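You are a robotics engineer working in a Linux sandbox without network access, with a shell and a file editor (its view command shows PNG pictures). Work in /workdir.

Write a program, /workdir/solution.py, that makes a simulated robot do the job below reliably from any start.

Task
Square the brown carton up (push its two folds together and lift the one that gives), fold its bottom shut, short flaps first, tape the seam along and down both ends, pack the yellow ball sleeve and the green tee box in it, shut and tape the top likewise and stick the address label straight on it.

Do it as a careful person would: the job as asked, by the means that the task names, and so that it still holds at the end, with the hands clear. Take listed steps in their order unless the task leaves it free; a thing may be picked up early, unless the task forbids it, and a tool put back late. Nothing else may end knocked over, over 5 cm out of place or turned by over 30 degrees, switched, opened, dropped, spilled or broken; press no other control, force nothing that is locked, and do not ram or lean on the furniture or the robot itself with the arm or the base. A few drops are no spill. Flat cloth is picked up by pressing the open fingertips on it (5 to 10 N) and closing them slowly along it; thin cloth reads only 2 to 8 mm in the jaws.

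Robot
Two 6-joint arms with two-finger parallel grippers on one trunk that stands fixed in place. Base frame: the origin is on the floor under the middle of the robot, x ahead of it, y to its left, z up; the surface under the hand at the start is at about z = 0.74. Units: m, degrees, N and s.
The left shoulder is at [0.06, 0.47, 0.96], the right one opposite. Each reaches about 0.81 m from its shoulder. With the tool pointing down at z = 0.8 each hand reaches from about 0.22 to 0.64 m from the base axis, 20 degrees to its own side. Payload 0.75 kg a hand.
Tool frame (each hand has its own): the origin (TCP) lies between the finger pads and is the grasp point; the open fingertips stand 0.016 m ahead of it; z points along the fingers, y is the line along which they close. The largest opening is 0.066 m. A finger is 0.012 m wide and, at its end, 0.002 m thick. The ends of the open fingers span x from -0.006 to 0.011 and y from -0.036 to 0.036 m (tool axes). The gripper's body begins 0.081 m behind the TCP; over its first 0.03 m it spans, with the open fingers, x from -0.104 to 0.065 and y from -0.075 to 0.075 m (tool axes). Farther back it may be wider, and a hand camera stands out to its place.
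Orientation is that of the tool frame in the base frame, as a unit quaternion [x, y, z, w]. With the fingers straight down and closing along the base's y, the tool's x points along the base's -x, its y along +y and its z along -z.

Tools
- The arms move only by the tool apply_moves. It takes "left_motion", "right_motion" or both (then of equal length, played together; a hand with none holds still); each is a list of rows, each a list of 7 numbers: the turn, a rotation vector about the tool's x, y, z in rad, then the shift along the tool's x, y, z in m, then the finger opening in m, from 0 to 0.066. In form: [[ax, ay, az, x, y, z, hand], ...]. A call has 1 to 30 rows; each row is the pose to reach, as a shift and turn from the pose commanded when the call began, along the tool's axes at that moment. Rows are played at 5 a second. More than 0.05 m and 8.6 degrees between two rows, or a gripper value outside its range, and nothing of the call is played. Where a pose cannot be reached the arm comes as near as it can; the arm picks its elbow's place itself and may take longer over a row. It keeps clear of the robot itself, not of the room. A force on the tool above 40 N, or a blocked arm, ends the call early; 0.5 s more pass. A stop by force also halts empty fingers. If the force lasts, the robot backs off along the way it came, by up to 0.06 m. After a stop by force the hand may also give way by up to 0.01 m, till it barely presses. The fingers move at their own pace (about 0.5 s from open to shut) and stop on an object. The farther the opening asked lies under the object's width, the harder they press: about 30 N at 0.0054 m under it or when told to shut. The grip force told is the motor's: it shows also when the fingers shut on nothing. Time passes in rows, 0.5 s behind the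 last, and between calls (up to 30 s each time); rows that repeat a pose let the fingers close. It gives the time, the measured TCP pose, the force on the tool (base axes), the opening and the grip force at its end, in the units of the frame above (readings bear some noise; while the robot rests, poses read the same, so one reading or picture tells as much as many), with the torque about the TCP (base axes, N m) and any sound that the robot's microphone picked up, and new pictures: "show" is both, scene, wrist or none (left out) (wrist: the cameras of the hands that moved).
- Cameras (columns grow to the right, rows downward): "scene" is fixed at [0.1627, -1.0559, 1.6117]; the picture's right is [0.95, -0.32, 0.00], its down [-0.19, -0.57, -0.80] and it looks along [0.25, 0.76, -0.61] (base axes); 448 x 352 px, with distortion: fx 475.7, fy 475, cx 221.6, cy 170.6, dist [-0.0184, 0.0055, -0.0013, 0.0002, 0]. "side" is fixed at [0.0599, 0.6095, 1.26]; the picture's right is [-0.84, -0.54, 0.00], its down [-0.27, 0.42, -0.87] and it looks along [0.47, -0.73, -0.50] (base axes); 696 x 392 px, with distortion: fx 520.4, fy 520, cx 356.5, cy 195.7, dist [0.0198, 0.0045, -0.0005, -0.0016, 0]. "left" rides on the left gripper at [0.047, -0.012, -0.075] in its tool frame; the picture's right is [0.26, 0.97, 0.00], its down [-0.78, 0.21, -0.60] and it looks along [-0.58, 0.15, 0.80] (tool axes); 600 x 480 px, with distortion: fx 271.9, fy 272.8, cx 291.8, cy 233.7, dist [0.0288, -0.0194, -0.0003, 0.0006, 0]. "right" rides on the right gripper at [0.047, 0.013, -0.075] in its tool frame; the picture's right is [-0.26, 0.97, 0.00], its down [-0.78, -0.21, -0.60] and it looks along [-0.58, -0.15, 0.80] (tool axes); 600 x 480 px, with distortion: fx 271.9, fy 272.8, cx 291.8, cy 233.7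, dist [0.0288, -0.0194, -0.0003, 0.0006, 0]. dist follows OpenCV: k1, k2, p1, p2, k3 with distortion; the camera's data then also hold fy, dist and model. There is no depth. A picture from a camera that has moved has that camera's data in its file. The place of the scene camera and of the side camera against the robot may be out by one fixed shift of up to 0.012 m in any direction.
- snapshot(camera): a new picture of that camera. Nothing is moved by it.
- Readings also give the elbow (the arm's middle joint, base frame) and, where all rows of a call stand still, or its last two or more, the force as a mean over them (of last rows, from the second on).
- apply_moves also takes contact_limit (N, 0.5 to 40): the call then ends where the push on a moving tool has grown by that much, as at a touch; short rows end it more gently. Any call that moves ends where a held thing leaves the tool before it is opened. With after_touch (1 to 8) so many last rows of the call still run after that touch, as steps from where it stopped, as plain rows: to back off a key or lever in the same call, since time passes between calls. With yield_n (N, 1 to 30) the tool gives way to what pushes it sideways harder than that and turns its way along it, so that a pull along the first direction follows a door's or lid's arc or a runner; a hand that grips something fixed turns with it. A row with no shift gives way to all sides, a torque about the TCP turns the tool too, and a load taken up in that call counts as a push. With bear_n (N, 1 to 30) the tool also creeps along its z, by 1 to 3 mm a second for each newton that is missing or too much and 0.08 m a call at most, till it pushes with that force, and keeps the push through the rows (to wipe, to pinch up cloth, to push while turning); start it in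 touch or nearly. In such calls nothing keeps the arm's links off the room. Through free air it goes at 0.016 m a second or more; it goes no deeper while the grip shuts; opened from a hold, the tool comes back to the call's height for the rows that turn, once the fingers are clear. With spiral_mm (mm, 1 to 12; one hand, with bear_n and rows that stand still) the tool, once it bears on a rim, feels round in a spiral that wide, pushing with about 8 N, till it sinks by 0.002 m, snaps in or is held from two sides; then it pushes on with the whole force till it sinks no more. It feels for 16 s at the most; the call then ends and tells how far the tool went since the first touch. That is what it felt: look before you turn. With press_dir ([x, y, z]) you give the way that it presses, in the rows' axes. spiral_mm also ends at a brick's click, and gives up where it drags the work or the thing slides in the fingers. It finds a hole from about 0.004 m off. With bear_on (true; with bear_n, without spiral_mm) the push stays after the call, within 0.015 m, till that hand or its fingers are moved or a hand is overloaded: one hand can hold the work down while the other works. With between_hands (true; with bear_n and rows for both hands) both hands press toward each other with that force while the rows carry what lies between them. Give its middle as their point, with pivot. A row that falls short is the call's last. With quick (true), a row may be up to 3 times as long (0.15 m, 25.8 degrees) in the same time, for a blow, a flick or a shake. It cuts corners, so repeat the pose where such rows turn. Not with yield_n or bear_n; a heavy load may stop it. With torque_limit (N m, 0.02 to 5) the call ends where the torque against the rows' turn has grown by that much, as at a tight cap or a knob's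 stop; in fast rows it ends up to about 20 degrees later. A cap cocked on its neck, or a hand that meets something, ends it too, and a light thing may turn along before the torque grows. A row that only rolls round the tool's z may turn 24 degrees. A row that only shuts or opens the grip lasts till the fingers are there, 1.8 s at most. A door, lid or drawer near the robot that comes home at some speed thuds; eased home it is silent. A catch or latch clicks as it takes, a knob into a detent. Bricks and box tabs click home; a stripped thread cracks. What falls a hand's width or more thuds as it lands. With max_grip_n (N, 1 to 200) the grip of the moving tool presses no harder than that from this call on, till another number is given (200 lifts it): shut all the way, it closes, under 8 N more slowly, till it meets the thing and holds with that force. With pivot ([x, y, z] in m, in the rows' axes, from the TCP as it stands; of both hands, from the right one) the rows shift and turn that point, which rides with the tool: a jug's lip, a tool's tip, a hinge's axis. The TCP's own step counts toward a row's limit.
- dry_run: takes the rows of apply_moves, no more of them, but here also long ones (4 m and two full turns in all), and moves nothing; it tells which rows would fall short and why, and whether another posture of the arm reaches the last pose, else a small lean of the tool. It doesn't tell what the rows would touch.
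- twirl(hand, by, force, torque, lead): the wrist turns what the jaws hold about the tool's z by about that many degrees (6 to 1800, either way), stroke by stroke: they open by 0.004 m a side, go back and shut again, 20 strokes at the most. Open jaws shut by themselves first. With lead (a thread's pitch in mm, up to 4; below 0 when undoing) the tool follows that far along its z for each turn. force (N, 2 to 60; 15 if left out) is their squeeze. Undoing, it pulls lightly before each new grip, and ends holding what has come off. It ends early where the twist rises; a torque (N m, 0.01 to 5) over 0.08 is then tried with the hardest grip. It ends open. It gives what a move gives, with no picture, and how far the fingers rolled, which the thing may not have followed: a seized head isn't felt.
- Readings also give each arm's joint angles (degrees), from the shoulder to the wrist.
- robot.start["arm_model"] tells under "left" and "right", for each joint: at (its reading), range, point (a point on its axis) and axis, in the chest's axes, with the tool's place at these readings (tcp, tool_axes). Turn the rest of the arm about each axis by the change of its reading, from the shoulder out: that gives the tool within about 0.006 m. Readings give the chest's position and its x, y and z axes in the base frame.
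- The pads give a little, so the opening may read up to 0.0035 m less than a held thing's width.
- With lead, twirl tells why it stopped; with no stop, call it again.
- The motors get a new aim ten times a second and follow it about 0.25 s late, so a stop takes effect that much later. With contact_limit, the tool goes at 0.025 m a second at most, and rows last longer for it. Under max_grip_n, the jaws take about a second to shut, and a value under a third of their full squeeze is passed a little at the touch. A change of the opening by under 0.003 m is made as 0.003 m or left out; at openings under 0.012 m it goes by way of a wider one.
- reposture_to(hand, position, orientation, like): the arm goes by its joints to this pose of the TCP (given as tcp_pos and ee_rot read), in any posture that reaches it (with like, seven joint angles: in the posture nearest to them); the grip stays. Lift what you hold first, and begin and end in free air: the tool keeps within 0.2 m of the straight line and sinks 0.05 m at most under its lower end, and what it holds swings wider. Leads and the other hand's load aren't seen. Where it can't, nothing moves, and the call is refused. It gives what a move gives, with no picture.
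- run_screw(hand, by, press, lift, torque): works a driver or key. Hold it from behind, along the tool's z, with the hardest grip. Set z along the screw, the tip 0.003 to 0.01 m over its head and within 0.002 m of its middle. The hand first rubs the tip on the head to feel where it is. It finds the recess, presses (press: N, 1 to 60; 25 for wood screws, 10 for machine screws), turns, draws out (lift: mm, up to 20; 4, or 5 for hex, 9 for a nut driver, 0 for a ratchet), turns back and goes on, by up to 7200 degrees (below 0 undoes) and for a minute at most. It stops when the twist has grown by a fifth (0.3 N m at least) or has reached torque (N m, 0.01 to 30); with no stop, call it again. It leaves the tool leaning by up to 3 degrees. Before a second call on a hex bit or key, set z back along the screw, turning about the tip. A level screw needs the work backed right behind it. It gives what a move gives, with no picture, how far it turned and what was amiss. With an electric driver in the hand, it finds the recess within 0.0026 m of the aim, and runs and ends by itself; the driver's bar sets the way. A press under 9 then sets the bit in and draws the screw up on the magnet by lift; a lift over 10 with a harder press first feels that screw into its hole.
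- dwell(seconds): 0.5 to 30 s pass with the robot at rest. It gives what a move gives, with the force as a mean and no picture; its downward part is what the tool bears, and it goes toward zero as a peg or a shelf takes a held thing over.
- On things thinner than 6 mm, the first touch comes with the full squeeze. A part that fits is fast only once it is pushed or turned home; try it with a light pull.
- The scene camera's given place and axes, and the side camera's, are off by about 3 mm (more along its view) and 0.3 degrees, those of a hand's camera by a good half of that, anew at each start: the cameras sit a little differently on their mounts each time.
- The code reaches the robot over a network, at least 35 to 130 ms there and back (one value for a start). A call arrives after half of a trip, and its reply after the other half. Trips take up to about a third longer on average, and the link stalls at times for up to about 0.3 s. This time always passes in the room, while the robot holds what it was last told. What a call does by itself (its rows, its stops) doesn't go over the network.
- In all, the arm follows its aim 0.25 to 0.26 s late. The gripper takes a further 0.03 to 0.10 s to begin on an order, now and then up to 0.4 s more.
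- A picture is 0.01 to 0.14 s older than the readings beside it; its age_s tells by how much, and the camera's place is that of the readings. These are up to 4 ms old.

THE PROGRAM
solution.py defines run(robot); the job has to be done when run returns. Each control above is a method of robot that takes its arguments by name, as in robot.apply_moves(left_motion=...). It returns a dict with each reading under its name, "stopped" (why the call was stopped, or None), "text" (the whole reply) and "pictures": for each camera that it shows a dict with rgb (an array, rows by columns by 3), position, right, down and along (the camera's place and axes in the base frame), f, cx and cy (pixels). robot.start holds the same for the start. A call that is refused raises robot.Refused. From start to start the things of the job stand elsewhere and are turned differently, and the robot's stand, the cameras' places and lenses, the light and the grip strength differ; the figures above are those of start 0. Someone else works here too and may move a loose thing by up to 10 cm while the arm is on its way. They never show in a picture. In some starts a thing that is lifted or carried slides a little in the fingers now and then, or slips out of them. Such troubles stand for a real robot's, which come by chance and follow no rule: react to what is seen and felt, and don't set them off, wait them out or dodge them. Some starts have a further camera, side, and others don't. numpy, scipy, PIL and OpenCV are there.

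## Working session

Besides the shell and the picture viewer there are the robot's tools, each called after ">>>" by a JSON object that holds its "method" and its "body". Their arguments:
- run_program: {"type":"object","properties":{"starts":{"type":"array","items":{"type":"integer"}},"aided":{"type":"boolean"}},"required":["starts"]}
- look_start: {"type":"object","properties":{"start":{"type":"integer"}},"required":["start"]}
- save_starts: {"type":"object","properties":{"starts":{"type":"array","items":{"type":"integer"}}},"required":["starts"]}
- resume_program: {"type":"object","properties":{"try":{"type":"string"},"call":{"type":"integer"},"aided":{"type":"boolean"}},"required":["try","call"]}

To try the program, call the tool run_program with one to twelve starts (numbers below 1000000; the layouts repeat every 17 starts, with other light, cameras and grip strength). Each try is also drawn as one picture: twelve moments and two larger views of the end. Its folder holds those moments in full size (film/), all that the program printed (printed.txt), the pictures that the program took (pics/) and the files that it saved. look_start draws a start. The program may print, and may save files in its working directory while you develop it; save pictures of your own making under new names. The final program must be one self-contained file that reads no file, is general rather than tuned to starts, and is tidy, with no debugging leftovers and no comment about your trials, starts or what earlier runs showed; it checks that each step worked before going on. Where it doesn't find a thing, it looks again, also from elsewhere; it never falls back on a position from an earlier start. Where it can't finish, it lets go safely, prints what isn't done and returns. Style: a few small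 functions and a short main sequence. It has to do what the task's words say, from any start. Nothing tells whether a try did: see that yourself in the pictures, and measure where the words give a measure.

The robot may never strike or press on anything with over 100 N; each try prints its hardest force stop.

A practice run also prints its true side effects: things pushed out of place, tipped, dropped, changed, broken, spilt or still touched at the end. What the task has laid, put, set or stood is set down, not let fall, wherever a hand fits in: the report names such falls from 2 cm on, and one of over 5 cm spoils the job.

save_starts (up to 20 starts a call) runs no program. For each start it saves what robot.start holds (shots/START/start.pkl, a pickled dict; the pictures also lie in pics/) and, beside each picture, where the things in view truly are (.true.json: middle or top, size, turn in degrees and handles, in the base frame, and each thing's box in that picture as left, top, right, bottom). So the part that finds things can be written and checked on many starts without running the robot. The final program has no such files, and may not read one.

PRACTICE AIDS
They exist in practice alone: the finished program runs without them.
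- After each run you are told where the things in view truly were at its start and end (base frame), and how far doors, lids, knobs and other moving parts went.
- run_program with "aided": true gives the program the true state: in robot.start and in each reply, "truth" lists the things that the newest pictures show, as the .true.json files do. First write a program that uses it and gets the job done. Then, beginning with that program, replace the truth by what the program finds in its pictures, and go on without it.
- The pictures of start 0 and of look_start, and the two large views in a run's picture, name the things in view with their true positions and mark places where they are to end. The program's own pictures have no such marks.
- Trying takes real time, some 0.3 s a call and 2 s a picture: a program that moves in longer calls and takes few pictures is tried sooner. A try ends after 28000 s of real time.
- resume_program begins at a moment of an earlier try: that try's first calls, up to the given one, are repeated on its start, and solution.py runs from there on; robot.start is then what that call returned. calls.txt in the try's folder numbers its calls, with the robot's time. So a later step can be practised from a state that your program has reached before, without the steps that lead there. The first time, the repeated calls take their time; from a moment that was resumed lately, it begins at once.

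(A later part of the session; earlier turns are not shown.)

>>> {"method": "run_program", "body": {"starts": [104,107,108,109,110,111,112,113], "aided": true}}

```text
start 104: the program ran to its end; ended at 2206 s after 1722 calls; force stops 0; side effects: none; picture: runs/128_start104/film.png
truly, at the start (base frame, m): brown carton middle [0.462, -0.1, 0.742], turned -105.0 degrees; yellow ball sleeve middle [0.345, 0.113, 0.763], turned 105.0 degrees; brown carton inside top [0.419, -0.088, 0.818], turned -105.0 degrees; green tee box middle [0.463, 0.095, 0.755], turned 88.0 degrees; address label middle [0.522, 0.264, 0.815], turned -89.0 degrees; brown carton back bottom flap middle [0.337, -0.221, 0.751], turned to 0.0 degrees (shut 90.0, open 0.0); brown carton back wall middle [0.423, -0.245, 0.751], turned to 178.0 degrees (shut 90.0, open 0.0); brown carton front bottom flap middle [0.376, -0.077, 0.742], turned to 0.0 degrees (shut 90.0, open 0.0); brown carton left bottom flap middle [0.388, -0.049, 0.748], turned to 0.0 degrees (shut 90.0, open 0.0); brown carton right bottom flap middle [0.333, -0.251, 0.744], turned to -0.0 degrees (shut 90.0, open 0.0); brown carton left wall middle [0.47, -0.071, 0.748], turned to 2.0 degrees (shut 90.0, open 0.0); brown carton back top flap middle [0.508, -0.268, 0.751], turned to 0.0 degrees (shut 90.0, open 0.0); label feeder middle [0.558, 0.264, 0.777], turned -89.0 degrees; brown carton front top flap middle [0.548, -0.124, 0.742], turned to 0.0 degrees (shut 90.0, open 0.0); brown carton left top flap middle [0.552, -0.093, 0.748], turned to 0.0 degrees (shut 90.0, open 0.0); red tape gun middle [0.492, -0.525, 0.769], turned 5.0 degrees
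truly, at the end (base frame, m): brown carton middle [0.495, -0.059, 0.792], turned -91.0 degrees; address label middle [0.38, -0.059, 0.845], turned -180.0 degrees; brown carton right top flap middle [0.417, -0.127, 0.839], turned to 89.7 degrees (shut 90.0, open 0.0); brown carton left top flap middle [0.419, 0.011, 0.835], turned to 96.3 degrees (shut 90.0, open 0.0); brown carton back top flap middle [0.379, -0.058, 0.843], turned to 89.5 degrees (shut 90.0, open 0.0); brown carton right wall middle [0.416, -0.165, 0.792], turned to 89.9 degrees (shut 90.0, open 0.0); brown carton left wall middle [0.419, 0.049, 0.792], turned to 89.9 degrees (shut 90.0, open 0.0); brown carton front top flap middle [0.456, -0.059, 0.843], turned to 89.6 degrees (shut 90.0, open 0.0); brown carton back wall middle [0.341, -0.057, 0.792], turned to 90.1 degrees (shut 90.0, open 0.0); label feeder middle [0.558, 0.264, 0.777], turned -89.0 degrees; red tape gun middle [0.49, -0.525, 0.769], turned 5.0 degrees
truly, parts that move: brown carton back bottom flap turns from 90 (shut) to 0 (open) degrees: 0 at the start, -2 to 90.3 on the way, 89.7 at the end; brown carton back wall turns from 90 (shut) to 0 (open) degrees: 178 at the start, 46.1 to 178 on the way, 90.1 at the end; brown carton front bottom flap turns from 90 (shut) to 0 (open) degrees: 0 at the start, -0.4 to 90.3 on the way, 90 at the end; brown carton left bottom flap turns from 90 (shut) to 0 (open) degrees: 0 at the start, -5.4 to 100.4 on the way, 89.7 at the end; brown carton right bottom flap turns from 90 (shut) to 0 (open) degrees: -0 at the start, -0 to 172 on the way, 89.7 at the end; brown carton left wall turns from 90 (shut) to 0 (open) degrees: 2 at the start, 2 to 133.9 on the way, 89.9 at the end; brown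 carton back top flap turns from 90 (shut) to 0 (open) degrees: 0 at the start, -1.5 to 90.3 on the way, 89.5 at the end; brown carton front top flap turns from 90 (shut) to 0 (open) degrees: 0 at the start, -5.4 to 90.3 on the way, 89.6 at the end

start 107: the program ran to its end; ended at 1575 s after 1139 calls; force stops 0; side effects: mail carton back bottom is still touched; mail carton front bottom is still touched; picture: runs/128_start107/film.png
truly, at the start (base frame, m): brown carton middle [0.482, -0.173, 0.742], turned -90.0 degrees; yellow ball sleeve middle [0.285, 0.143, 0.763], turned -111.0 degrees; brown carton inside top [0.437, -0.173, 0.818], turned -90.0 degrees; green tee box middle [0.378, 0.068, 0.755], turned 93.0 degrees; address label middle [0.489, 0.018, 0.815], turned -87.0 degrees; brown carton front bottom flap middle [0.393, -0.174, 0.742], turned to 0.0 degrees (shut 90.0, open 0.0); brown carton left bottom flap middle [0.397, -0.143, 0.748], turned to 0.0 degrees (shut 90.0, open 0.0); brown carton back bottom flap middle [0.394, -0.324, 0.751], turned to 0.0 degrees (shut 90.0, open 0.0); brown carton left wall middle [0.482, -0.143, 0.748], turned to 2.0 degrees (shut 90.0, open 0.0); brown carton back wall middle [0.483, -0.323, 0.751], turned to 178.0 degrees (shut 90.0, open 0.0); brown carton right bottom flap middle [0.398, -0.354, 0.744], turned to -0.0 degrees (shut 90.0, open 0.0); brown carton right wall middle [0.483, -0.353, 0.744], turned to 2.0 degrees (shut 90.0, open 0.0); label feeder middle [0.524, 0.019, 0.777], turned -87.0 degrees; brown carton left top flap middle [0.567, -0.142, 0.748], turned to 0.0 degrees (shut 90.0, open 0.0); brown carton front top flap middle [0.571, -0.172, 0.742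], turned to 0.0 degrees (shut 90.0, open 0.0); brown carton back top flap middle [0.572, -0.322, 0.751], turned to 0.0 degrees (shut 90.0, open 0.0)
truly, at the end (base frame, m): brown carton middle [0.437, -0.13, 0.866], turned 89.0 degrees; yellow ball sleeve middle [0.49, 0.251, 0.763], turned 1.0 degrees; brown carton inside top [0.361, -0.129, 0.911], turned 89.0 degrees; green tee box middle [0.488, 0.341, 0.755], turned -179.0 degrees; address label middle [0.488, 0.019, 0.815], turned -88.0 degrees; brown carton right bottom flap middle [0.362, -0.06, 0.912], turned to 91.2 degrees (shut 90.0, open 0.0); brown carton right wall middle [0.362, -0.022, 0.866], turned to 90.1 degrees (shut 90.0, open 0.0); brown carton front bottom flap middle [0.399, -0.13, 0.917], turned to 90.3 degrees (shut 90.0, open 0.0); brown carton back bottom flap middle [0.322, -0.129, 0.917], turned to 90.3 degrees (shut 90.0, open 0.0); brown carton back wall middle [0.284, -0.128, 0.866], turned to 89.9 degrees (shut 90.0, open 0.0); brown carton left bottom flap middle [0.359, -0.198, 0.913], turned to 90.0 degrees (shut 90.0, open 0.0); brown carton front top flap middle [0.437, -0.13, 0.778], turned to 0.6 degrees (shut 90.0, open 0.0); brown carton back top flap middle [0.284, -0.128, 0.778], turned to 0.7 degrees (shut 90.0, open 0.0); brown carton left wall middle [0.358, -0.236, 0.866], turned to 90.1 degrees (shut 90.0, open 0.0); brown carton left top flap middle [0.359, -0.235, 0.782], turned to 1.0 degrees (shut 90.0, open 0.0); label feeder middle [0.524, 0.02, 0.777], turned -88.0 degrees
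truly, parts that move: brown carton front bottom flap turns from 90 (shut) to 0 (open) degrees: 0 at the start, -0.1 to 90.3 on the way, 90.3 at the end; brown carton left bottom flap turns from 90 (shut) to 0 (open) degrees: 0 at the start, -2.9 to 100.3 on the way, 90 at the end; brown carton back bottom flap turns from 90 (shut) to 0 (open) degrees: 0 at the start, -1.8 to 90.3 on the way, 90.3 at the end; brown carton left wall turns from 90 (shut) to 0 (open) degrees: 2 at the start, 2 to 135 on the way, 90.1 at the end; brown carton back wall turns from 90 (shut) to 0 (open) degrees: 178 at the start, 45 to 178 on the way, 89.9 at the end; brown carton right bottom flap turns from 90 (shut) to 0 (open) degrees: -0 at the start, -0.1 to 172 on the way, 91.2 at the end; brown carton right wall turns from 90 (shut) to 0 (open) degrees: 2 at the start, 2 to 135 on the way, 90.1 at the end; brown carton left top flap turns from 90 (shut) to 0 (open) degrees: 0 at the start, -0.5 to 12.1 on the way, 1 at the end

start 108: the program ran to its end; ended at 1886 s after 1491 calls; force stops 0; side effects: none; picture: runs/128_start108/film.png
truly, at the start (base frame, m): yellow ball sleeve middle [0.314, 0.039, 0.763], turned -45.0 degrees; brown carton inside top [0.437, -0.196, 0.818], turned -112.0 degrees; green tee box middle [0.459, 0.028, 0.755], turned 68.0 degrees; address label middle [0.562, -0.001, 0.815], turned -99.0 degrees; brown carton back top flap middle [0.504, -0.385, 0.751], turned to 0.0 degrees (shut 90.0, open 0.0); brown carton back wall middle [0.422, -0.352, 0.751], turned to 178.0 degrees (shut 90.0, open 0.0); brown carton right top flap middle [0.489, -0.411, 0.744], turned to -0.0 degrees (shut 90.0, open 0.0); brown carton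 right wall middle [0.41, -0.38, 0.744], turned to 2.0 degrees (shut 90.0, open 0.0); brown carton back bottom flap middle [0.339, -0.318, 0.751], turned to 0.0 degrees (shut 90.0, open 0.0); brown carton right bottom flap middle [0.332, -0.348, 0.744], turned to -0.0 degrees (shut 90.0, open 0.0); brown carton front top flap middle [0.56, -0.246, 0.742], turned to 0.0 degrees (shut 90.0, open 0.0); brown carton left top flap middle [0.568, -0.217, 0.748], turned to 0.0 degrees (shut 90.0, open 0.0); brown carton left wall middle [0.489, -0.185, 0.748], turned to 2.0 degrees (shut 90.0, open 0.0); brown carton front bottom flap middle [0.396, -0.179, 0.742], turned to 0.0 degrees (shut 90.0, open 0.0); brown carton left bottom flap middle [0.41, -0.153, 0.748], turned to 0.0 degrees (shut 90.0, open 0.0); leaflet middle [0.782, -0.433, 0.873], turned -95.0 degrees
truly, at the end (base frame, m): brown carton middle [0.466, -0.098, 0.792], turned -91.0 degrees; address label middle [0.352, -0.096, 0.845], turned 180.0 degrees; brown carton right top flap middle [0.388, -0.165, 0.839], turned to 90.0 degrees (shut 90.0, open 0.0); brown carton left top flap middle [0.391, -0.027, 0.835], turned to 95.6 degrees (shut 90.0, open 0.0); brown carton back top flap middle [0.351, -0.095, 0.843], turned to 90.3 degrees (shut 90.0, open 0.0); brown carton right wall middle [0.387, -0.203, 0.792], turned to 90.0 degrees (shut 90.0, open 0.0); brown carton left wall middle [0.392, 0.011, 0.792], turned to 90.0 degrees (shut 90.0, open 0.0); brown carton front top flap middle [0.428, -0.097, 0.843], turned to 90.3 degrees (shut 90.0, open 0.0); brown carton back wall middle [0.313, -0.094, 0.792], turned to 90.0 degrees (shut 90.0, open 0.0); label feeder middle [0.597, -0.006, 0.777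], turned -99.0 degrees
truly, parts that move: brown carton back top flap turns from 90 (shut) to 0 (open) degrees: 0 at the start, -1.6 to 90.3 on the way, 90.3 at the end; brown carton back wall turns from 90 (shut) to 0 (open) degrees: 178 at the start, 45 to 178 on the way, 90 at the end; brown carton right top flap turns from 90 (shut) to 0 (open) degrees: -0 at the start, -1.2 to 98.7 on the way, 90 at the end; brown carton right wall turns from 90 (shut) to 0 (open) degrees: 2 at the start, 2 to 135 on the way, 90 at the end; brown carton back bottom flap turns from 90 (shut) to 0 (open) degrees: 0 at the start, -2.5 to 90.3 on the way, 89.9 at the end; brown carton right bottom flap turns from 90 (shut) to 0 (open) degrees: -0 at the start, -0.4 to 172 on the way, 89.7 at the end; brown carton front top flap turns from 90 (shut) to 0 (open) degrees: 0 at the start, -5.1 to 90.3 on the way, 90.3 at the end; brown carton left top flap turns from 90 (shut) to 0 (open) degrees: 0 at the start, -0.5 to 172 on the way, 95.6 at the end

start 109: the program ran to its end; ended at 1717 s after 1283 calls; force stops 0; side effects: none; picture: runs/128_start109/film.png
truly, at the start (base frame, m): yellow ball sleeve middle [0.322, 0.142, 0.763], turned 96.0 degrees; brown carton inside top [0.415, -0.087, 0.818], turned -114.0 degrees; green tee box middle [0.432, 0.183, 0.755], turned 52.0 degrees; address label middle [0.567, 0.15, 0.815], turned -108.0 degrees; brown carton front bottom flap middle [0.375, -0.069, 0.742], turned to 0.0 degrees (shut 90.0, open 0.0); brown carton left bottom flap middle [0.39, -0.043, 0.748], turned to 0.0 degrees (shut 90.0, open 0.0); brown carton back bottom flap middle [0.314, -0.207, 0.751], turned to 0.0 degrees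 (shut 90.0, open 0.0); brown carton left wall middle [0.468, -0.078, 0.748], turned to 2.0 degrees (shut 90.0, open 0.0); brown carton back wall middle [0.396, -0.242, 0.751], turned to 178.0 degrees (shut 90.0, open 0.0); brown carton right bottom flap middle [0.306, -0.236, 0.744], turned to -0.0 degrees (shut 90.0, open 0.0); brown carton right wall middle [0.383, -0.27, 0.744], turned to 2.0 degrees (shut 90.0, open 0.0); brown carton left top flap middle [0.546, -0.112, 0.748], turned to 0.0 degrees (shut 90.0, open 0.0); brown carton front top flap middle [0.537, -0.141, 0.742], turned to 0.0 degrees (shut 90.0, open 0.0); brown carton back top flap middle [0.477, -0.278, 0.751], turned to 0.0 degrees (shut 90.0, open 0.0); brown carton right top flap middle [0.461, -0.304, 0.744], turned to -0.0 degrees (shut 90.0, open 0.0); label feeder middle [0.6, 0.138, 0.777], turned -108.0 degrees
truly, at the end (base frame, m): brown carton middle [0.489, -0.035, 0.792], turned -90.0 degrees; address label middle [0.376, -0.037, 0.845], turned -179.0 degrees; brown carton right top flap middle [0.412, -0.103, 0.839], turned to 89.8 degrees (shut 90.0, open 0.0); brown carton left top flap middle [0.412, 0.034, 0.839], turned to 91.0 degrees (shut 90.0, open 0.0); brown carton back top flap middle [0.374, -0.035, 0.843], turned to 90.1 degrees (shut 90.0, open 0.0); brown carton right wall middle [0.412, -0.142, 0.792], turned to 90.0 degrees (shut 90.0, open 0.0); brown carton left wall middle [0.412, 0.072, 0.792], turned to 90.0 degrees (shut 90.0, open 0.0); brown carton front top flap middle [0.451, -0.035, 0.843], turned to 90.1 degrees (shut 90.0, open 0.0); brown carton back wall middle [0.335, -0.035, 0.792], turned to 90.0 degrees (shut 90.0, open 0.0); label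 feeder middle [0.6, 0.138, 0.777], turned -108.0 degrees; red tape gun middle [0.484, -0.47, 0.769], turned 26.0 degrees
truly, parts that move: brown carton front bottom flap turns from 90 (shut) to 0 (open) degrees: 0 at the start, -1.5 to 90.3 on the way, 90 at the end; brown carton left bottom flap turns from 90 (shut) to 0 (open) degrees: 0 at the start, -5 to 100.7 on the way, 89.7 at the end; brown carton back bottom flap turns from 90 (shut) to 0 (open) degrees: 0 at the start, -1.7 to 90.3 on the way, 90 at the end; brown carton left wall turns from 90 (shut) to 0 (open) degrees: 2 at the start, 2 to 134 on the way, 90 at the end; brown carton back wall turns from 90 (shut) to 0 (open) degrees: 178 at the start, 46 to 178 on the way, 90 at the end; brown carton right bottom flap turns from 90 (shut) to 0 (open) degrees: -0 at the start, -0 to 172 on the way, 89.7 at the end; brown carton right wall turns from 90 (shut) to 0 (open) degrees: 2 at the start, 2 to 134 on the way, 90 at the end; brown carton left top flap turns from 90 (shut) to 0 (open) degrees: 0 at the start, 0 to 172 on the way, 91 at the end

start 110: the program ran to its end; ended at 1665 s after 1260 calls; force stops 0; side effects: none; picture: runs/128_start110/film.png
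truly, at the start (base frame, m): brown carton middle [0.4, -0.174, 0.742], turned -71.0 degrees; yellow ball sleeve middle [0.339, 0.072, 0.763], turned 125.0 degrees; brown carton inside top [0.358, -0.188, 0.818], turned -71.0 degrees; green tee box middle [0.491, 0.137, 0.755], turned -112.0 degrees; address label middle [0.624, 0.046, 0.815], turned -103.0 degrees; brown carton left bottom flap middle [0.31, -0.173, 0.748], turned to 0.0 degrees (shut 90.0, open 0.0); brown carton front bottom flap middle [0.316, -0.203, 0.742], turned to 0.0 degrees (shut 90.0, open 0.0); brown carton left wall middle [0.39, -0.145, 0.748], turned to 2.0 degrees (shut 90.0, open 0.0); brown carton back bottom flap middle [0.365, -0.344, 0.751], turned to 0.0 degrees (shut 90.0, open 0.0); brown carton back wall middle [0.449, -0.315, 0.751], turned to 178.0 degrees (shut 90.0, open 0.0); brown carton left top flap middle [0.47, -0.117, 0.748], turned to 0.0 degrees (shut 90.0, open 0.0); brown carton front top flap middle [0.484, -0.144, 0.742], turned to 0.0 degrees (shut 90.0, open 0.0); brown carton back top flap middle [0.533, -0.286, 0.751], turned to 0.0 degrees (shut 90.0, open 0.0)
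truly, at the end (base frame, m): brown carton middle [0.489, -0.039, 0.792], turned -88.0 degrees; address label middle [0.374, -0.043, 0.845], turned -177.0 degrees; brown carton right top flap middle [0.415, -0.11, 0.839], turned to 89.9 degrees (shut 90.0, open 0.0); brown carton left top flap middle [0.411, 0.027, 0.839], turned to 90.3 degrees (shut 90.0, open 0.0); brown carton back top flap middle [0.374, -0.042, 0.843], turned to 90.3 degrees (shut 90.0, open 0.0); brown carton right wall middle [0.415, -0.148, 0.792], turned to 90.1 degrees (shut 90.0, open 0.0); brown carton left wall middle [0.41, 0.066, 0.792], turned to 90.1 degrees (shut 90.0, open 0.0); brown carton front top flap middle [0.451, -0.04, 0.843], turned to 90.2 degrees (shut 90.0, open 0.0); brown carton back wall middle [0.336, -0.043, 0.792], turned to 89.9 degrees (shut 90.0, open 0.0); brown carton back bottom flap middle [0.374, -0.042, 0.742], turned to 90.0 degrees (shut 90.0, open 0.0); label feeder middle [0.659, 0.038, 0.777], turned -103.0 degrees
truly, parts that move: brown carton left bottom flap turns from 90 (shut) to 0 (open) degrees: 0 at the start, -1.6 to 101.9 on the way, 89.7 at the end; brown carton front bottom flap turns from 90 (shut) to 0 (open) degrees: 0 at the start, -0.7 to 90.3 on the way, 90 at the end; brown carton left wall turns from 90 (shut) to 0 (open) degrees: 2 at the start, 2 to 135 on the way, 90.1 at the end; brown carton back bottom flap turns from 90 (shut) to 0 (open) degrees: 0 at the start, -2.7 to 90.3 on the way, 90 at the end; brown carton back wall turns from 90 (shut) to 0 (open) degrees: 178 at the start, 45 to 178 on the way, 89.9 at the end; brown carton left top flap turns from 90 (shut) to 0 (open) degrees: 0 at the start, 0 to 172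 on the way, 90.3 at the end; brown carton front top flap turns from 90 (shut) to 0 (open) degrees: 0 at the start, -5.9 to 90.3 on the way, 90.2 at the end; brown carton back top flap turns from 90 (shut) to 0 (open) degrees: 0 at the start, -0.7 to 90.3 on the way, 90.3 at the end

start 111: the program ran to its end; ended at 1614 s after 1309 calls; force stops 0; side effects: none; picture: runs/128_start111/film.png
truly, at the start (base frame, m): brown carton middle [0.431, -0.163, 0.742], turned -44.0 degrees; yellow ball sleeve middle [0.385, 0.072, 0.763], turned 43.0 degrees; brown carton inside top [0.4, -0.196, 0.818], turned -44.0 degrees; green tee box middle [0.45, 0.198, 0.755], turned -152.0 degrees; address label middle [0.536, 0.065, 0.815], turned -113.0 degrees; brown carton left bottom flap middle [0.35, -0.204, 0.748], turned to 0.0 degrees (shut 90.0, open 0.0); brown carton front bottom flap middle [0.369, -0.228, 0.742], turned to 0.0 degrees (shut 90.0, open 0.0); brown carton left wall middle [0.409, -0.143, 0.748], turned to 2.0 degrees (shut 90.0, open 0.0); brown carton back bottom flap middle [0.478, -0.331, 0.751], turned to 0.0 degrees (shut 90.0, open 0.0); brown carton left top flap middle [0.467, -0.081, 0.748], turned to 0.0 degrees (shut 90.0, open 0.0); brown carton back wall middle [0.539, -0.267, 0.751], turned to 178.0 degrees (shut 90.0, open 0.0); brown carton right bottom flap middle [0.503, -0.349, 0.744], turned to -0.0 degrees (shut 90.0, open 0.0); brown carton front top flap middle [0.492, -0.099, 0.742], turned to 0.0 degrees (shut 90.0, open 0.0); brown carton back top flap middle [0.6, -0.202, 0.751], turned to 0.0 degrees (shut 90.0, open 0.0); red tape gun middle [0.469, -0.508, 0.769], turned 18.0 degrees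; label feeder middle [0.568, 0.051, 0.777], turned -113.0 degrees
truly, at the end (base frame, m): brown carton middle [0.456, -0.059, 0.792], turned -94.0 degrees; address label middle [0.342, -0.053, 0.845], turned 178.0 degrees; brown carton right top flap middle [0.375, -0.123, 0.839], turned to 89.9 degrees (shut 90.0, open 0.0); brown carton left top flap middle [0.383, 0.014, 0.836], turned to 94.9 degrees (shut 90.0, open 0.0); brown carton back top flap middle [0.34, -0.052, 0.843], turned to 90.2 degrees (shut 90.0, open 0.0); brown carton right wall middle [0.372, -0.161, 0.792], turned to 90.0 degrees (shut 90.0, open 0.0); brown carton left wall middle [0.386, 0.052, 0.792], turned to 90.0 degrees (shut 90.0, open 0.0); brown carton front top flap middle [0.418, -0.057, 0.843], turned to 90.2 degrees (shut 90.0, open 0.0); brown carton back wall middle [0.302, -0.049, 0.792], turned to 90.0 degrees (shut 90.0, open 0.0); label feeder middle [0.568, 0.051, 0.777], turned -113.0 degrees; red tape gun middle [0.464, -0.502, 0.769], turned 18.0 degrees
truly, parts that move: brown carton left bottom flap turns from 90 (shut) to 0 (open) degrees: 0 at the start, -5 to 100.2 on the way, 89.7 at the end; brown carton front bottom flap turns from 90 (shut) to 0 (open) degrees: 0 at the start, -0.2 to 90.3 on the way, 89.8 at the end; brown carton left wall turns from 90 (shut) to 0 (open) degrees: 2 at the start, 2 to 135 on the way, 90 at the end; brown carton back bottom flap turns from 90 (shut) to 0 (open) degrees: 0 at the start, -3.4 to 90.3 on the way, 89.8 at the end; brown carton left top flap turns from 90 (shut) to 0 (open) degrees: 0 at the start, 0 to 172 on the way, 94.9 at the end; brown carton back wall turns from 90 (shut) to 0 (open) degrees: 178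 at the start, 45 to 178 on the way, 90 at the end; brown carton right bottom flap turns from 90 (shut) to 0 (open) degrees: -0 at the start, -0 to 172 on the way, 89.7 at the end; brown carton front top flap turns from 90 (shut) to 0 (open) degrees: 0 at the start, -5.7 to 90.3 on the way, 90.2 at the end

start 112: the program ran to its end; ended at 1559 s after 1195 calls; force stops 0; side effects: none; picture: runs/128_start112/film.png
truly, at the start (base frame, m): brown carton middle [0.44, -0.148, 0.742], turned -81.0 degrees; yellow ball sleeve middle [0.368, 0.134, 0.763], turned 90.0 degrees; brown carton inside top [0.396, -0.155, 0.818], turned -81.0 degrees; green tee box middle [0.479, 0.145, 0.755], turned 175.0 degrees; address label middle [0.586, 0.138, 0.815], turned -73.0 degrees; brown carton left bottom flap middle [0.352, -0.131, 0.748], turned to 0.0 degrees (shut 90.0, open 0.0); brown carton front bottom flap middle [0.353, -0.162, 0.742], turned to 0.0 degrees (shut 90.0, open 0.0); brown carton left wall middle [0.436, -0.118, 0.748], turned to 2.0 degrees (shut 90.0, open 0.0); brown carton back bottom flap middle [0.376, -0.31, 0.751], turned to 0.0 degrees (shut 90.0, open 0.0); brown carton back wall middle [0.463, -0.296, 0.751], turned to 178.0 degrees (shut 90.0, open 0.0); brown carton right bottom flap middle [0.384, -0.339, 0.744], turned to -0.0 degrees (shut 90.0, open 0.0); brown carton left top flap middle [0.52, -0.105, 0.748], turned to 0.0 degrees (shut 90.0, open 0.0); brown carton front top flap middle [0.528, -0.134, 0.742], turned to 0.0 degrees (shut 90.0, open 0.0); brown carton right wall middle [0.468, -0.326, 0.744], turned to 2.0 degrees (shut 90.0, open 0.0); brown carton back top flap middle [0.551,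 -0.282, 0.751], turned to 0.0 degrees (shut 90.0, open 0.0); brown carton right top flap middle [0.552, -0.313, 0.744], turned to -0.0 degrees (shut 90.0, open 0.0)
truly, at the end (base frame, m): brown carton middle [0.489, -0.041, 0.792], turned -91.0 degrees; address label middle [0.377, -0.04, 0.845], turned -179.0 degrees; brown carton right top flap middle [0.411, -0.109, 0.839], turned to 90.0 degrees (shut 90.0, open 0.0); brown carton left top flap middle [0.413, 0.028, 0.838], turned to 91.1 degrees (shut 90.0, open 0.0); brown carton back top flap middle [0.374, -0.04, 0.843], turned to 90.3 degrees (shut 90.0, open 0.0); brown carton right wall middle [0.411, -0.148, 0.792], turned to 89.8 degrees (shut 90.0, open 0.0); brown carton left wall middle [0.413, 0.066, 0.792], turned to 89.8 degrees (shut 90.0, open 0.0); brown carton front top flap middle [0.451, -0.041, 0.843], turned to 90.3 degrees (shut 90.0, open 0.0); brown carton back wall middle [0.335, -0.04, 0.792], turned to 90.2 degrees (shut 90.0, open 0.0); brown carton back bottom flap middle [0.374, -0.04, 0.742], turned to 90.0 degrees (shut 90.0, open 0.0); brown carton front bottom flap middle [0.451, -0.041, 0.742], turned to 90.0 degrees (shut 90.0, open 0.0); label feeder middle [0.62, 0.148, 0.777], turned -73.0 degrees
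truly, parts that move: brown carton left bottom flap turns from 90 (shut) to 0 (open) degrees: 0 at the start, -5.1 to 101.3 on the way, 89.7 at the end; brown carton front bottom flap turns from 90 (shut) to 0 (open) degrees: 0 at the start, -0.1 to 90.3 on the way, 90 at the end; brown carton left wall turns from 90 (shut) to 0 (open) degrees: 2 at the start, 2 to 134.3 on the way, 89.8 at the end; brown carton back bottom flap turns from 90 (shut) to 0 (open) degrees: 0 at the start, -2.9 to 90.3 on the way, 90 at the end; brown carton back wall turns from 90 (shut) to 0 (open) degrees: 178 at the start, 45.7 to 178 on the way, 90.2 at the end; brown carton right bottom flap turns from 90 (shut) to 0 (open) degrees: -0 at the start, -0 to 172 on the way, 89.7 at the end; brown carton left top flap turns from 90 (shut) to 0 (open) degrees: 0 at the start, 0 to 172 on the way, 91.1 at the end; brown carton front top flap turns from 90 (shut) to 0 (open) degrees: 0 at the start, -5.4 to 90.3 on the way, 90.3 at the end

start 113: the program ran to its end; ended at 1474 s after 1171 calls; force stops 0; side effects: none; picture: runs/128_start113/film.png
truly, at the start (base frame, m): brown carton middle [0.453, -0.085, 0.742], turned -107.0 degrees; yellow ball sleeve middle [0.318, 0.071, 0.763], turned 82.0 degrees; brown carton inside top [0.41, -0.072, 0.818], turned -107.0 degrees; green tee box middle [0.419, 0.137, 0.755], turned -20.0 degrees; address label middle [0.529, 0.152, 0.815], turned -100.0 degrees; brown carton back bottom flap middle [0.324, -0.202, 0.751], turned to 0.0 degrees (shut 90.0, open 0.0); label feeder middle [0.564, 0.146, 0.777], turned -100.0 degrees; brown carton front bottom flap middle [0.368, -0.059, 0.742], turned to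 0.0 degrees (shut 90.0, open 0.0); brown carton right bottom flap middle [0.319, -0.232, 0.744], turned to -0.0 degrees (shut 90.0, open 0.0); brown carton back wall middle [0.409, -0.228, 0.751], turned to 178.0 degrees (shut 90.0, open 0.0); brown carton left bottom flap middle [0.38, -0.031, 0.748], turned to 0.0 degrees (shut 90.0, open 0.0); brown carton right wall middle [0.4, -0.257, 0.744], turned to 2.0 degrees (shut 90.0, open 0.0); brown carton left wall middle [0.461, -0.056, 0.748], turned to 2.0 degrees (shut 90.0, open 0.0); brown carton back top flap middle [0.493, -0.255, 0.751], turned to 0.0 degrees (shut 90.0, open 0.0); brown carton right top flap middle [0.481, -0.282, 0.744], turned to -0.0 degrees (shut 90.0, open 0.0); brown carton front top flap middle [0.537, -0.111, 0.742], turned to 0.0 degrees (shut 90.0, open 0.0)
truly, at the end (base frame, m): brown carton middle [0.466, -0.037, 0.792], turned -91.0 degrees; address label middle [0.351, -0.038, 0.845], turned -179.0 degrees; brown carton right top flap middle [0.388, -0.104, 0.839], turned to 90.0 degrees (shut 90.0, open 0.0); brown carton left top flap middle [0.39, 0.033, 0.838], turned to 92.4 degrees (shut 90.0, open 0.0); brown carton back top flap middle [0.351, -0.035, 0.843], turned to 90.3 degrees (shut 90.0, open 0.0); brown carton right wall middle [0.388, -0.142, 0.792], turned to 90.0 degrees (shut 90.0, open 0.0); brown carton left wall middle [0.391, 0.072, 0.792], turned to 90.0 degrees (shut 90.0, open 0.0); brown carton front top flap middle [0.428, -0.036, 0.843], turned to 90.3 degrees (shut 90.0, open 0.0); brown carton back wall middle [0.313, -0.034, 0.792], turned to 90.0 degrees (shut 90.0, open 0.0); label feeder middle [0.564, 0.146, 0.777], turned -100.0 degrees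; red tape gun middle [0.505, -0.496, 0.769], turned 21.0 degrees
truly, parts that move: brown carton back bottom flap turns from 90 (shut) to 0 (open) degrees: 0 at the start, -2.7 to 90.3 on the way, 89.9 at the end; brown carton front bottom flap turns from 90 (shut) to 0 (open) degrees: 0 at the start, -0.6 to 90.3 on the way, 89.9 at the end; brown carton right bottom flap turns from 90 (shut) to 0 (open) degrees: -0 at the start, -0 to 172 on the way, 89.7 at the end; brown carton back wall turns from 90 (shut) to 0 (open) degrees: 178 at the start, 45 to 178 on the way, 90 at the end; brown carton left bottom flap turns from 90 (shut) to 0 (open) degrees: 0 at the start, -4.6 to 101 on the way, 89.7 at the end; brown carton right wall turns from 90 (shut) to 0 (open) degrees: 2 at the start, 2 to 135 on the way, 90 at the end; brown carton left wall turns from 90 (shut) to 0 (open) degrees: 2 at the start, 2 to 135 on the way, 90 at the end; brown carton back top flap turns from 90 (shut) to 0 (open) degrees: 0 at the start, -2.9 to 90.3 on the way, 90.3 at the end
```

```bash
cd /workdir; cp -r new new_128; ./sm.sh 128 | cut -c1-200
```

```text
--- 128_start104
== 2 park ball sleeve #109 t=188 cpu=79
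 #118 STOP park/pick stopped in row 5 (left hand): the held thing left the tool; the commanded pose is now the measured one
Beginning a step anew, as a move ended early (stopped in row 5 (left hand): the held thing left the tool; the commanded pose is now the measured one).
== 9 shut_long carton #404 t=578 cpu=109
 #432 press l shut_long/press_flaps [0 0 13] [-0. -0. 4.]
== 27 tape_strip tape gun #916 t=1240 cpu=170
 #927 STOP tape_strip/take_gun stopped in row 12 (right hand): the held thing left the tool; the commanded pose is now the measured one
Beginning a step anew, as a move ended early (stopped in row 12 (right hand): the held thing left the tool; the commanded pose is now the measured one).
 #933 see tape/look tape gun 0.55 0.97 d=63 [0 0 0] [0 0 0] [466 -556] 17 err [-8 0 0] 1 tilt 0
 #939 see put_back/lead tape gun 0.81 d=8 [0 0 0] [0 0 0] [462 -558] 16 err [-12 -2 0] 0 tilt 0
== 28 put_back tape gun #988 t=1346 cpu=180
 #999 shows tape_strip/taped 0.09
Beginning a step anew, as the tape has gaps.
== 29 put_back tape gun #1047 t=1436 cpu=186
 #1048 STOP put_down/travel stopped in row 15 (right hand): the held thing left the tool; the commanded pose is now the measured one
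Beginning a step anew, as a move ended early (stopped in row 15 (right hand): the held thing left the tool; the commanded pose is now the measured one).
 #1055 see tape_strip/look tape gun 0.0 0.55 0.65 0.46 1.0 d=431 [0 0 0] [0 0 0] [653 -371] 144 err [-10 -2 -2] 1 tilt 90
 #1076 see put_back/drag tape gun 0.24 0.69 0.68 0.68 d=83 [0 0 0] [0 0 0] [653 -362] 153 err [-8 -1 -2] -1 tilt 90
 #1088 see put_back/drag tape gun 0.67 0.67 0.67 0.67 d=4 [0 0 0] [1 0 0] [653 -362] 153 err [-8 -1 -2] -1 tilt 90
 #1097 see put_back/drag tape gun 0.62 0.61 0.61 0.61 d=83 [0 0 0] [0 -1 0] [651 -361] 165 err [-10 0 -2] -1 tilt 90
 #1108 see put_back/drag tape gun 0.58 0.0 0.0 0.0 d=1 [0 0 0] [0 0 0] [653 -362] 166 err [-8 -1 -2] 0 tilt 90
 #1129 see put_back/drag tape gun 0.66 0.66 0.66 0.66 d=3 [0 0 0] [1 0 0] [645 -364] 157 err [-9 -2 -2] 0 tilt 90
 #1134 press r put_back/drag [0 0 21] [-3. 0. -2.]
 #1140 see put_back/drag tape gun 0.71 0.71 d=58 [0 0 0] [0 -1 0] [643 -363] 158 err [-11 -1 -2] 1 tilt 90
 #1152 see put_back/drag tape gun 0.68 0.68 0.68 0.68 d=4 [0 0 0] [1 0 0] [645 -363] 157 err [-9 -1 -2] 0 tilt 90
 #1157 press r put_back/drag [0 0 24] [-3. -1. -3.]
 #1164 see put_back/drag tape gun 0.71 0.7 d=58 [0 0 0] [0 0 0] [642 -363] 158 err [-11 -1 -2] 1 tilt 90
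 #1182 press r put_back/drag [0 0 26] [-4. -1. -3.]
 #1189 see put_back/drag tape gun 0.69 0.7 0.69 0.71 d=58 [0 0 0] [-1 -1 -1] [642 -363] 158 err [-11 0 -2] 1 tilt 90
 #1201 see put_back/drag tape gun 0.66 0.66 0.66 0.66 d=3 [0 0 0] [0 0 0] [645 -364] 157 err [-8 -1 -2] 0 tilt 90
 #1207 press r put_back/drag [0 0 23] [-3. -1. -1.]
 #1228 press r put_back/drag [0 0 -9] [ 2. 0. 16.]
Beginning a step anew, as the gun does not get back to its place.
 #1260 see put_back/drag tape gun 0.87 d=90 [0 0 0] [0 -1 0] [624 -359] 171 err [-12 -1 -2] 0 tilt 90
 #1271 see put_back/drag tape gun 0.65 0.0 0.0 0.0 d=4 [0 0 0] [0 -1 0] [629 -358] 171 err [-7 0 -2] 0 tilt 90
 #1292 see put_back/drag tape gun 0.69 0.69 0.69 0.0 d=3 [0 0 0] [0 0 0] [621 -360] 159 err [-8 -1 -2] 0 tilt 90
 #1296 press r put_back/drag [0 0 16] [-2. -0. -2.]
 #1302 see put_back/drag tape gun 0.86 d=63 [0 0 0] [0 -1 0] [618 -359] 162 err [-11 -1 -2] 0 tilt 90
 #1318 press r put_back/drag [0 0 15] [-1. -0. -1.]
 #1347 see put_back/drag tape gun 0.5 0.99 d=62 [0 0 0] [0 -1 0] [619 -359] 173 err [-8 -8 -2] -6 tilt 90
 #1380 see put_back/drag tape gun 0.65 0.0 0.0 0.0 d=2 [0 0 0] [0 0 0] [611 -357] 165 err [-8 -2 -2] 0 tilt 90
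 #1411 see put_back/drag tape gun 0.91 d=61 [0 0 0] [0 0 0] [570 -376] 140 err [-11 -1 -2] 1 tilt 90
Beginning a step anew, as the gun does not get back to its place.
 r put_back/lead cost 2.45 (0 -1 1) [ 5 53 48 0 77 44]
 #1465 see put_back/look tape gun 0.41 0.18 0.98 d=123 [0 0 0] [0 0 0] [511 -481] 41 err [-8 0 0] 1 tilt 0
== 38 lay carton #1671 t=2156 cpu=294
 #1715 see label_carton label 1.0 d=3 [0 0 0] [1 1 0] [375 -61] -90 err [-5 -2 2] 0 tilt 0 err [-7 -1 2] 0 w90 t 96 90 90 90
DONE #1715 t=2204 cpu=297
end w90 t 96 90 90 90
--- 128_start107
== 4 square carton #150 t=237 cpu=90
Beginning a step anew, as the carton does not slide into place.
 #405 see square carton 0.96 d=44 [2 -2 1] [-2 1 0] [357 -209] 93 sk 81 err [-4 -2 0] 0 w81
== 9 shut_long carton #525 t=689 cpu=129
 #551 press l shut_long/press_flaps [0 0 9] [-0. 1. 5.]
== 16 put_back tape gun #755 t=991 cpu=174
 #767 shows tape_strip/taped 0.74
Beginning a step anew, as the tape has gaps.
 #811 move/play heard: thud
== 17 put_back tape gun #812 t=1082 cpu=184
 #813 STOP put_down/travel stopped in row 1 (right hand): the held thing left the tool; the commanded pose is now the measured one
Beginning a step anew, as a move ended early (stopped in row 1 (right hand): the held thing left the tool; the commanded pose is now the measured one).
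 #820 see tape_strip/look tape gun 0.0 0.99 d=269 [0 0 0] [1 -1 0] [557 -413] 73
 #849 shows tape_strip/taped 0.74
Beginning a step anew, as the tape has gaps.
== 18 put_back tape gun #894 t=1189 cpu=195
 #906 shows tape_strip/taped 0.72
Beginning a step anew, as the tape has gaps.
== 19 put_back tape gun #952 t=1281 cpu=205
 #964 shows tape_strip/taped 0.72
Beginning a step anew, as the tape has gaps.
== 20 put_back tape gun #1009 t=1372 cpu=214
 #1021 shows tape_strip/taped 0.72
Beginning a step anew, as the tape has gaps.
== 21 put_back tape gun #1066 t=1464 cpu=224
 #1078 shows tape_strip/taped 0.72
Beginning a step anew, as the tape has gaps.
== 22 put_back tape gun #1123 t=1554 cpu=234
 #1135 shows tape_strip/taped 0.72
FAILED #1135 <run_path>.Failed: the tape has gaps

end w90 b 90 91 90 90
--- 128_start108
== 3 park tee box #127 t=211 cpu=79
 l park/pick cost 1.98 (-0.5 45 180 0.02) [ 33 52 65 47 62 -107]
== 4 square carton #153 t=246 cpu=85
Beginning a step anew, as the carton does not slide into place.
== 12 put_back tape gun #618 t=807 cpu=134
 #619 STOP put_down/travel stopped in row 6 (right hand): the held thing left the tool; the commanded pose is now the measured one
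Beginning a step anew, as a move ended early (stopped in row 6 (right hand): the held thing left the tool; the commanded pose is now the measured one).
 #626 LOST tape_strip/look tape gun [0.0, 0.0, 0.0, 0.0, 0.03, 0.56, 0.19, 0.48, 0.0] ri le si
 #632 see tape_strip/look tape gun 0.0 0.41 0.41 0.8 0.33 0.45 0.0 0.41 0.41 d=439 [0 0 0] [0 0 0] [362 -370] 101
== 16 put_back tape gun #826 t=1067 cpu=175
 #827 STOP put_down/travel stopped in row 9 (right hand): the held thing left the tool; the commanded pose is now the measured one
Beginning a step anew, as a move ended early (stopped in row 9 (right hand): the held thing left the tool; the commanded pose is now the measured one).
 #834 see tape_strip/look tape gun 0.0 0.51 0.5 0.65 0.98 d=292 [0 0 0] [0 0 0] [581 -479] 117 err [-7 -4 -2] 1 tilt 90
 r put_back/lead cost 2.30 (0 -1 1) [-9 50 53 5 76 53]
 #876 see put_back/look tape gun 0.26 0.48 0.94 d=141 [0 0 0] [0 1 0] [462 -489] 17
== 20 pack ball sleeve #984 t=1256 cpu=191
 #1016 see fill/pack ball sleeve 0.9 d=10 [0 -1 -1] [0 1 1] [387 77] -5 err [-4 1 2] -4 tilt 0 err [-4 1 2] -1 w90 b 90 90 90 90
== 37 lay carton #1441 t=1839 cpu=247
 #1482 see label_carton label 0.99 d=4 [0 0 0] [0 0 1] [349 -101] -91 err [-3 -5 2] -1 tilt 0 err [-4 -2 2] 0 w90 t 96 90 90 90
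DONE #1482 t=1884 cpu=250
end w90 t 96 90 90 90
--- 128_start109
== 16 put_back tape gun #596 t=832 cpu=143
 #608 shows tape_strip/taped 0.72
Beginning a step anew, as the tape has gaps.
== 32 tape_strip tape gun #1083 t=1465 cpu=205
 #1123 move/play heard: thud
== 33 put_back tape gun #1124 t=1531 cpu=215
 #1125 STOP put_down/travel stopped in row 6 (right hand): the held thing left the tool; the commanded pose is now the measured one
Beginning a step anew, as a move ended early (stopped in row 6 (right hand): the held thing left the tool; the commanded pose is now the measured one).
 #1132 see tape_strip/look tape gun 0.28 0.44 0.46 0.93 d=350 [0 0 0] [1 0 0] [398 -408] 90 err [-1 -2 -3] 0 tilt 176
 #1144 LOST put_back/turn_over tape gun [0.0, 0.0, 0.0, 0.0] le err [-1 -2 -3] 0 tilt 176
Beginning a step anew, as the tape gun is not to be seen.
 #1160 see put_back/turn_over tape gun 0.63 0.47 0.47 0.43 d=2 [0 0 0] [0 0 0] [398 -407] 89 err [-1 -1 -3] -1 tilt 176
== 38 lay carton #1230 t=1665 cpu=226
 #1276 see label_carton label 0.99 d=4 [1 1 1] [-1 0 1] [374 -39] -89 err [-2 -2 2] 0 tilt 0 err [-3 -2 2] 0 w90 t 91 90 90 90
DONE #1276 t=1715 cpu=229
end w90 t 91 90 90 90
--- 128_start110
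== 20 pack ball sleeve #711 t=974 cpu=160
Beginning a step anew, as the left hand missed its hold.
 #734 see fill/look ball sleeve 0.29 1.0 d=224 [0 1 -1] [0 -1 0] [409 359] -179 err [2 4 0] 0 tilt 0
== 37 lay carton #1209 t=1616 cpu=222
 #1252 see label_carton label 0.98 d=4 [0 0 0] [0 0 0] [377 -44] -88 err [3 -1 2] -1 tilt 0 err [2 1 2] -1 w90 b - - 90 90 t 90 90 90 90
DONE #1252 t=1663 cpu=226
end w90 b - - - 90 t 90 90 90 90
--- 128_start111
== 3 park ball sleeve #126 t=197 cpu=81
 #138 STOP put_down/travel stopped (left hand): the held thing left the tool; the commanded pose is now the measured one
Beginning a step anew, as the left arm was stopped on its way.
 #149 see clear_bench/look ball sleeve 0.12 1.0 d=123 [0 1 0] [-1 -1 1] [411 127] -72 err [-1 3 0] 0 tilt 0
== 9 shut_long carton #427 t=568 cpu=113
 #453 press l shut_long/press_flaps [0 0 9] [-1. 0. 6.]
== 16 put_back tape gun #654 t=852 cpu=157
 #655 STOP put_down/travel stopped in row 30 (right hand): the held thing left the tool; the commanded pose is now the measured one
Beginning a step anew, as a move ended early (stopped in row 30 (right hand): the held thing left the tool; the commanded pose is now the measured one).
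 #662 see tape_strip/look tape gun 0.19 0.98 d=223 [0 0 0] [-1 0 0] [493 -506] 80 err [-3 2 0] 0 tilt 0
== 20 pack ball sleeve #772 t=979 cpu=165
 #781 LOST pack/pick ball sleeve [0.0, 0.0, 0.0, 0.0] ri le si err [43 95 0] -3 tilt 0
Beginning a step anew, as the ball sleeve is not to be seen.
 #793 LOST fill/look ball sleeve [0.07, 0.0, 0.0, 0.0, 0.0, 0.0, 0.0, 0.0] sc ri le si err [43 95 0] -3 tilt 0
 #800 see fill/look ball sleeve 0.1 0.9 0.9 0.9 0.3 0.1 0.89 0.9 d=107 [0 0 0] [0 0 0] [472 219] 2 err [-3 1 0] -1 tilt 0
== 37 lay carton #1259 t=1570 cpu=236
 #1302 see label_carton label 0.97 d=5 [0 0 0] [-1 0 1] [342 -53] -92 err [0 0 2] 0 tilt 0 err [-1 2 2] 0 w90 t 95 90 90 90
DONE #1302 t=1613 cpu=239
end w90 t 95 90 90 90
--- 128_start112
== 9 shut_long carton #371 t=526 cpu=111
 #399 press l shut_long/press_flaps [0 0 10] [ 1. -1. 5.]
== 37 lay carton #1145 t=1512 cpu=208
 #1188 see label_carton label 0.99 d=6 [0 0 0] [0 1 0] [379 -42] -89 err [2 -2 2] 0 tilt 0 err [1 -1 2] 0 w90 b - - 90 90 t 91 90 90 90
DONE #1188 t=1557 cpu=211
end w90 b - - 90 90 t 91 90 90 90
--- 128_start113
== 3 park ball sleeve #128 t=205 cpu=78
 #134 see park/pick ball sleeve 0.43 1.0 d=84 [0 0 1] [0 0 0] [304 154] -97 err [-5 0 0] 0 tilt 0
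== 9 shut_long carton #371 t=513 cpu=102
 #397 press l shut_long/press_flaps [0 0 9] [-0. -0. 5.]
== 25 shut_long carton #843 t=1091 cpu=160
 #871 press l shut_long/press_flaps [0 0 9] [ 1. -2. 5.]
== 37 lay carton #1112 t=1421 cpu=202
 #1162 see label_carton label 0.99 d=6 [0 0 0] [-1 0 1] [347 -42] -90 err [-4 -4 2] -1 tilt 0 err [-4 -2 2] 0 w90 t 92 90 90 90
DONE #1162 t=1473 cpu=205
end w90 t 92 90 90 90
```

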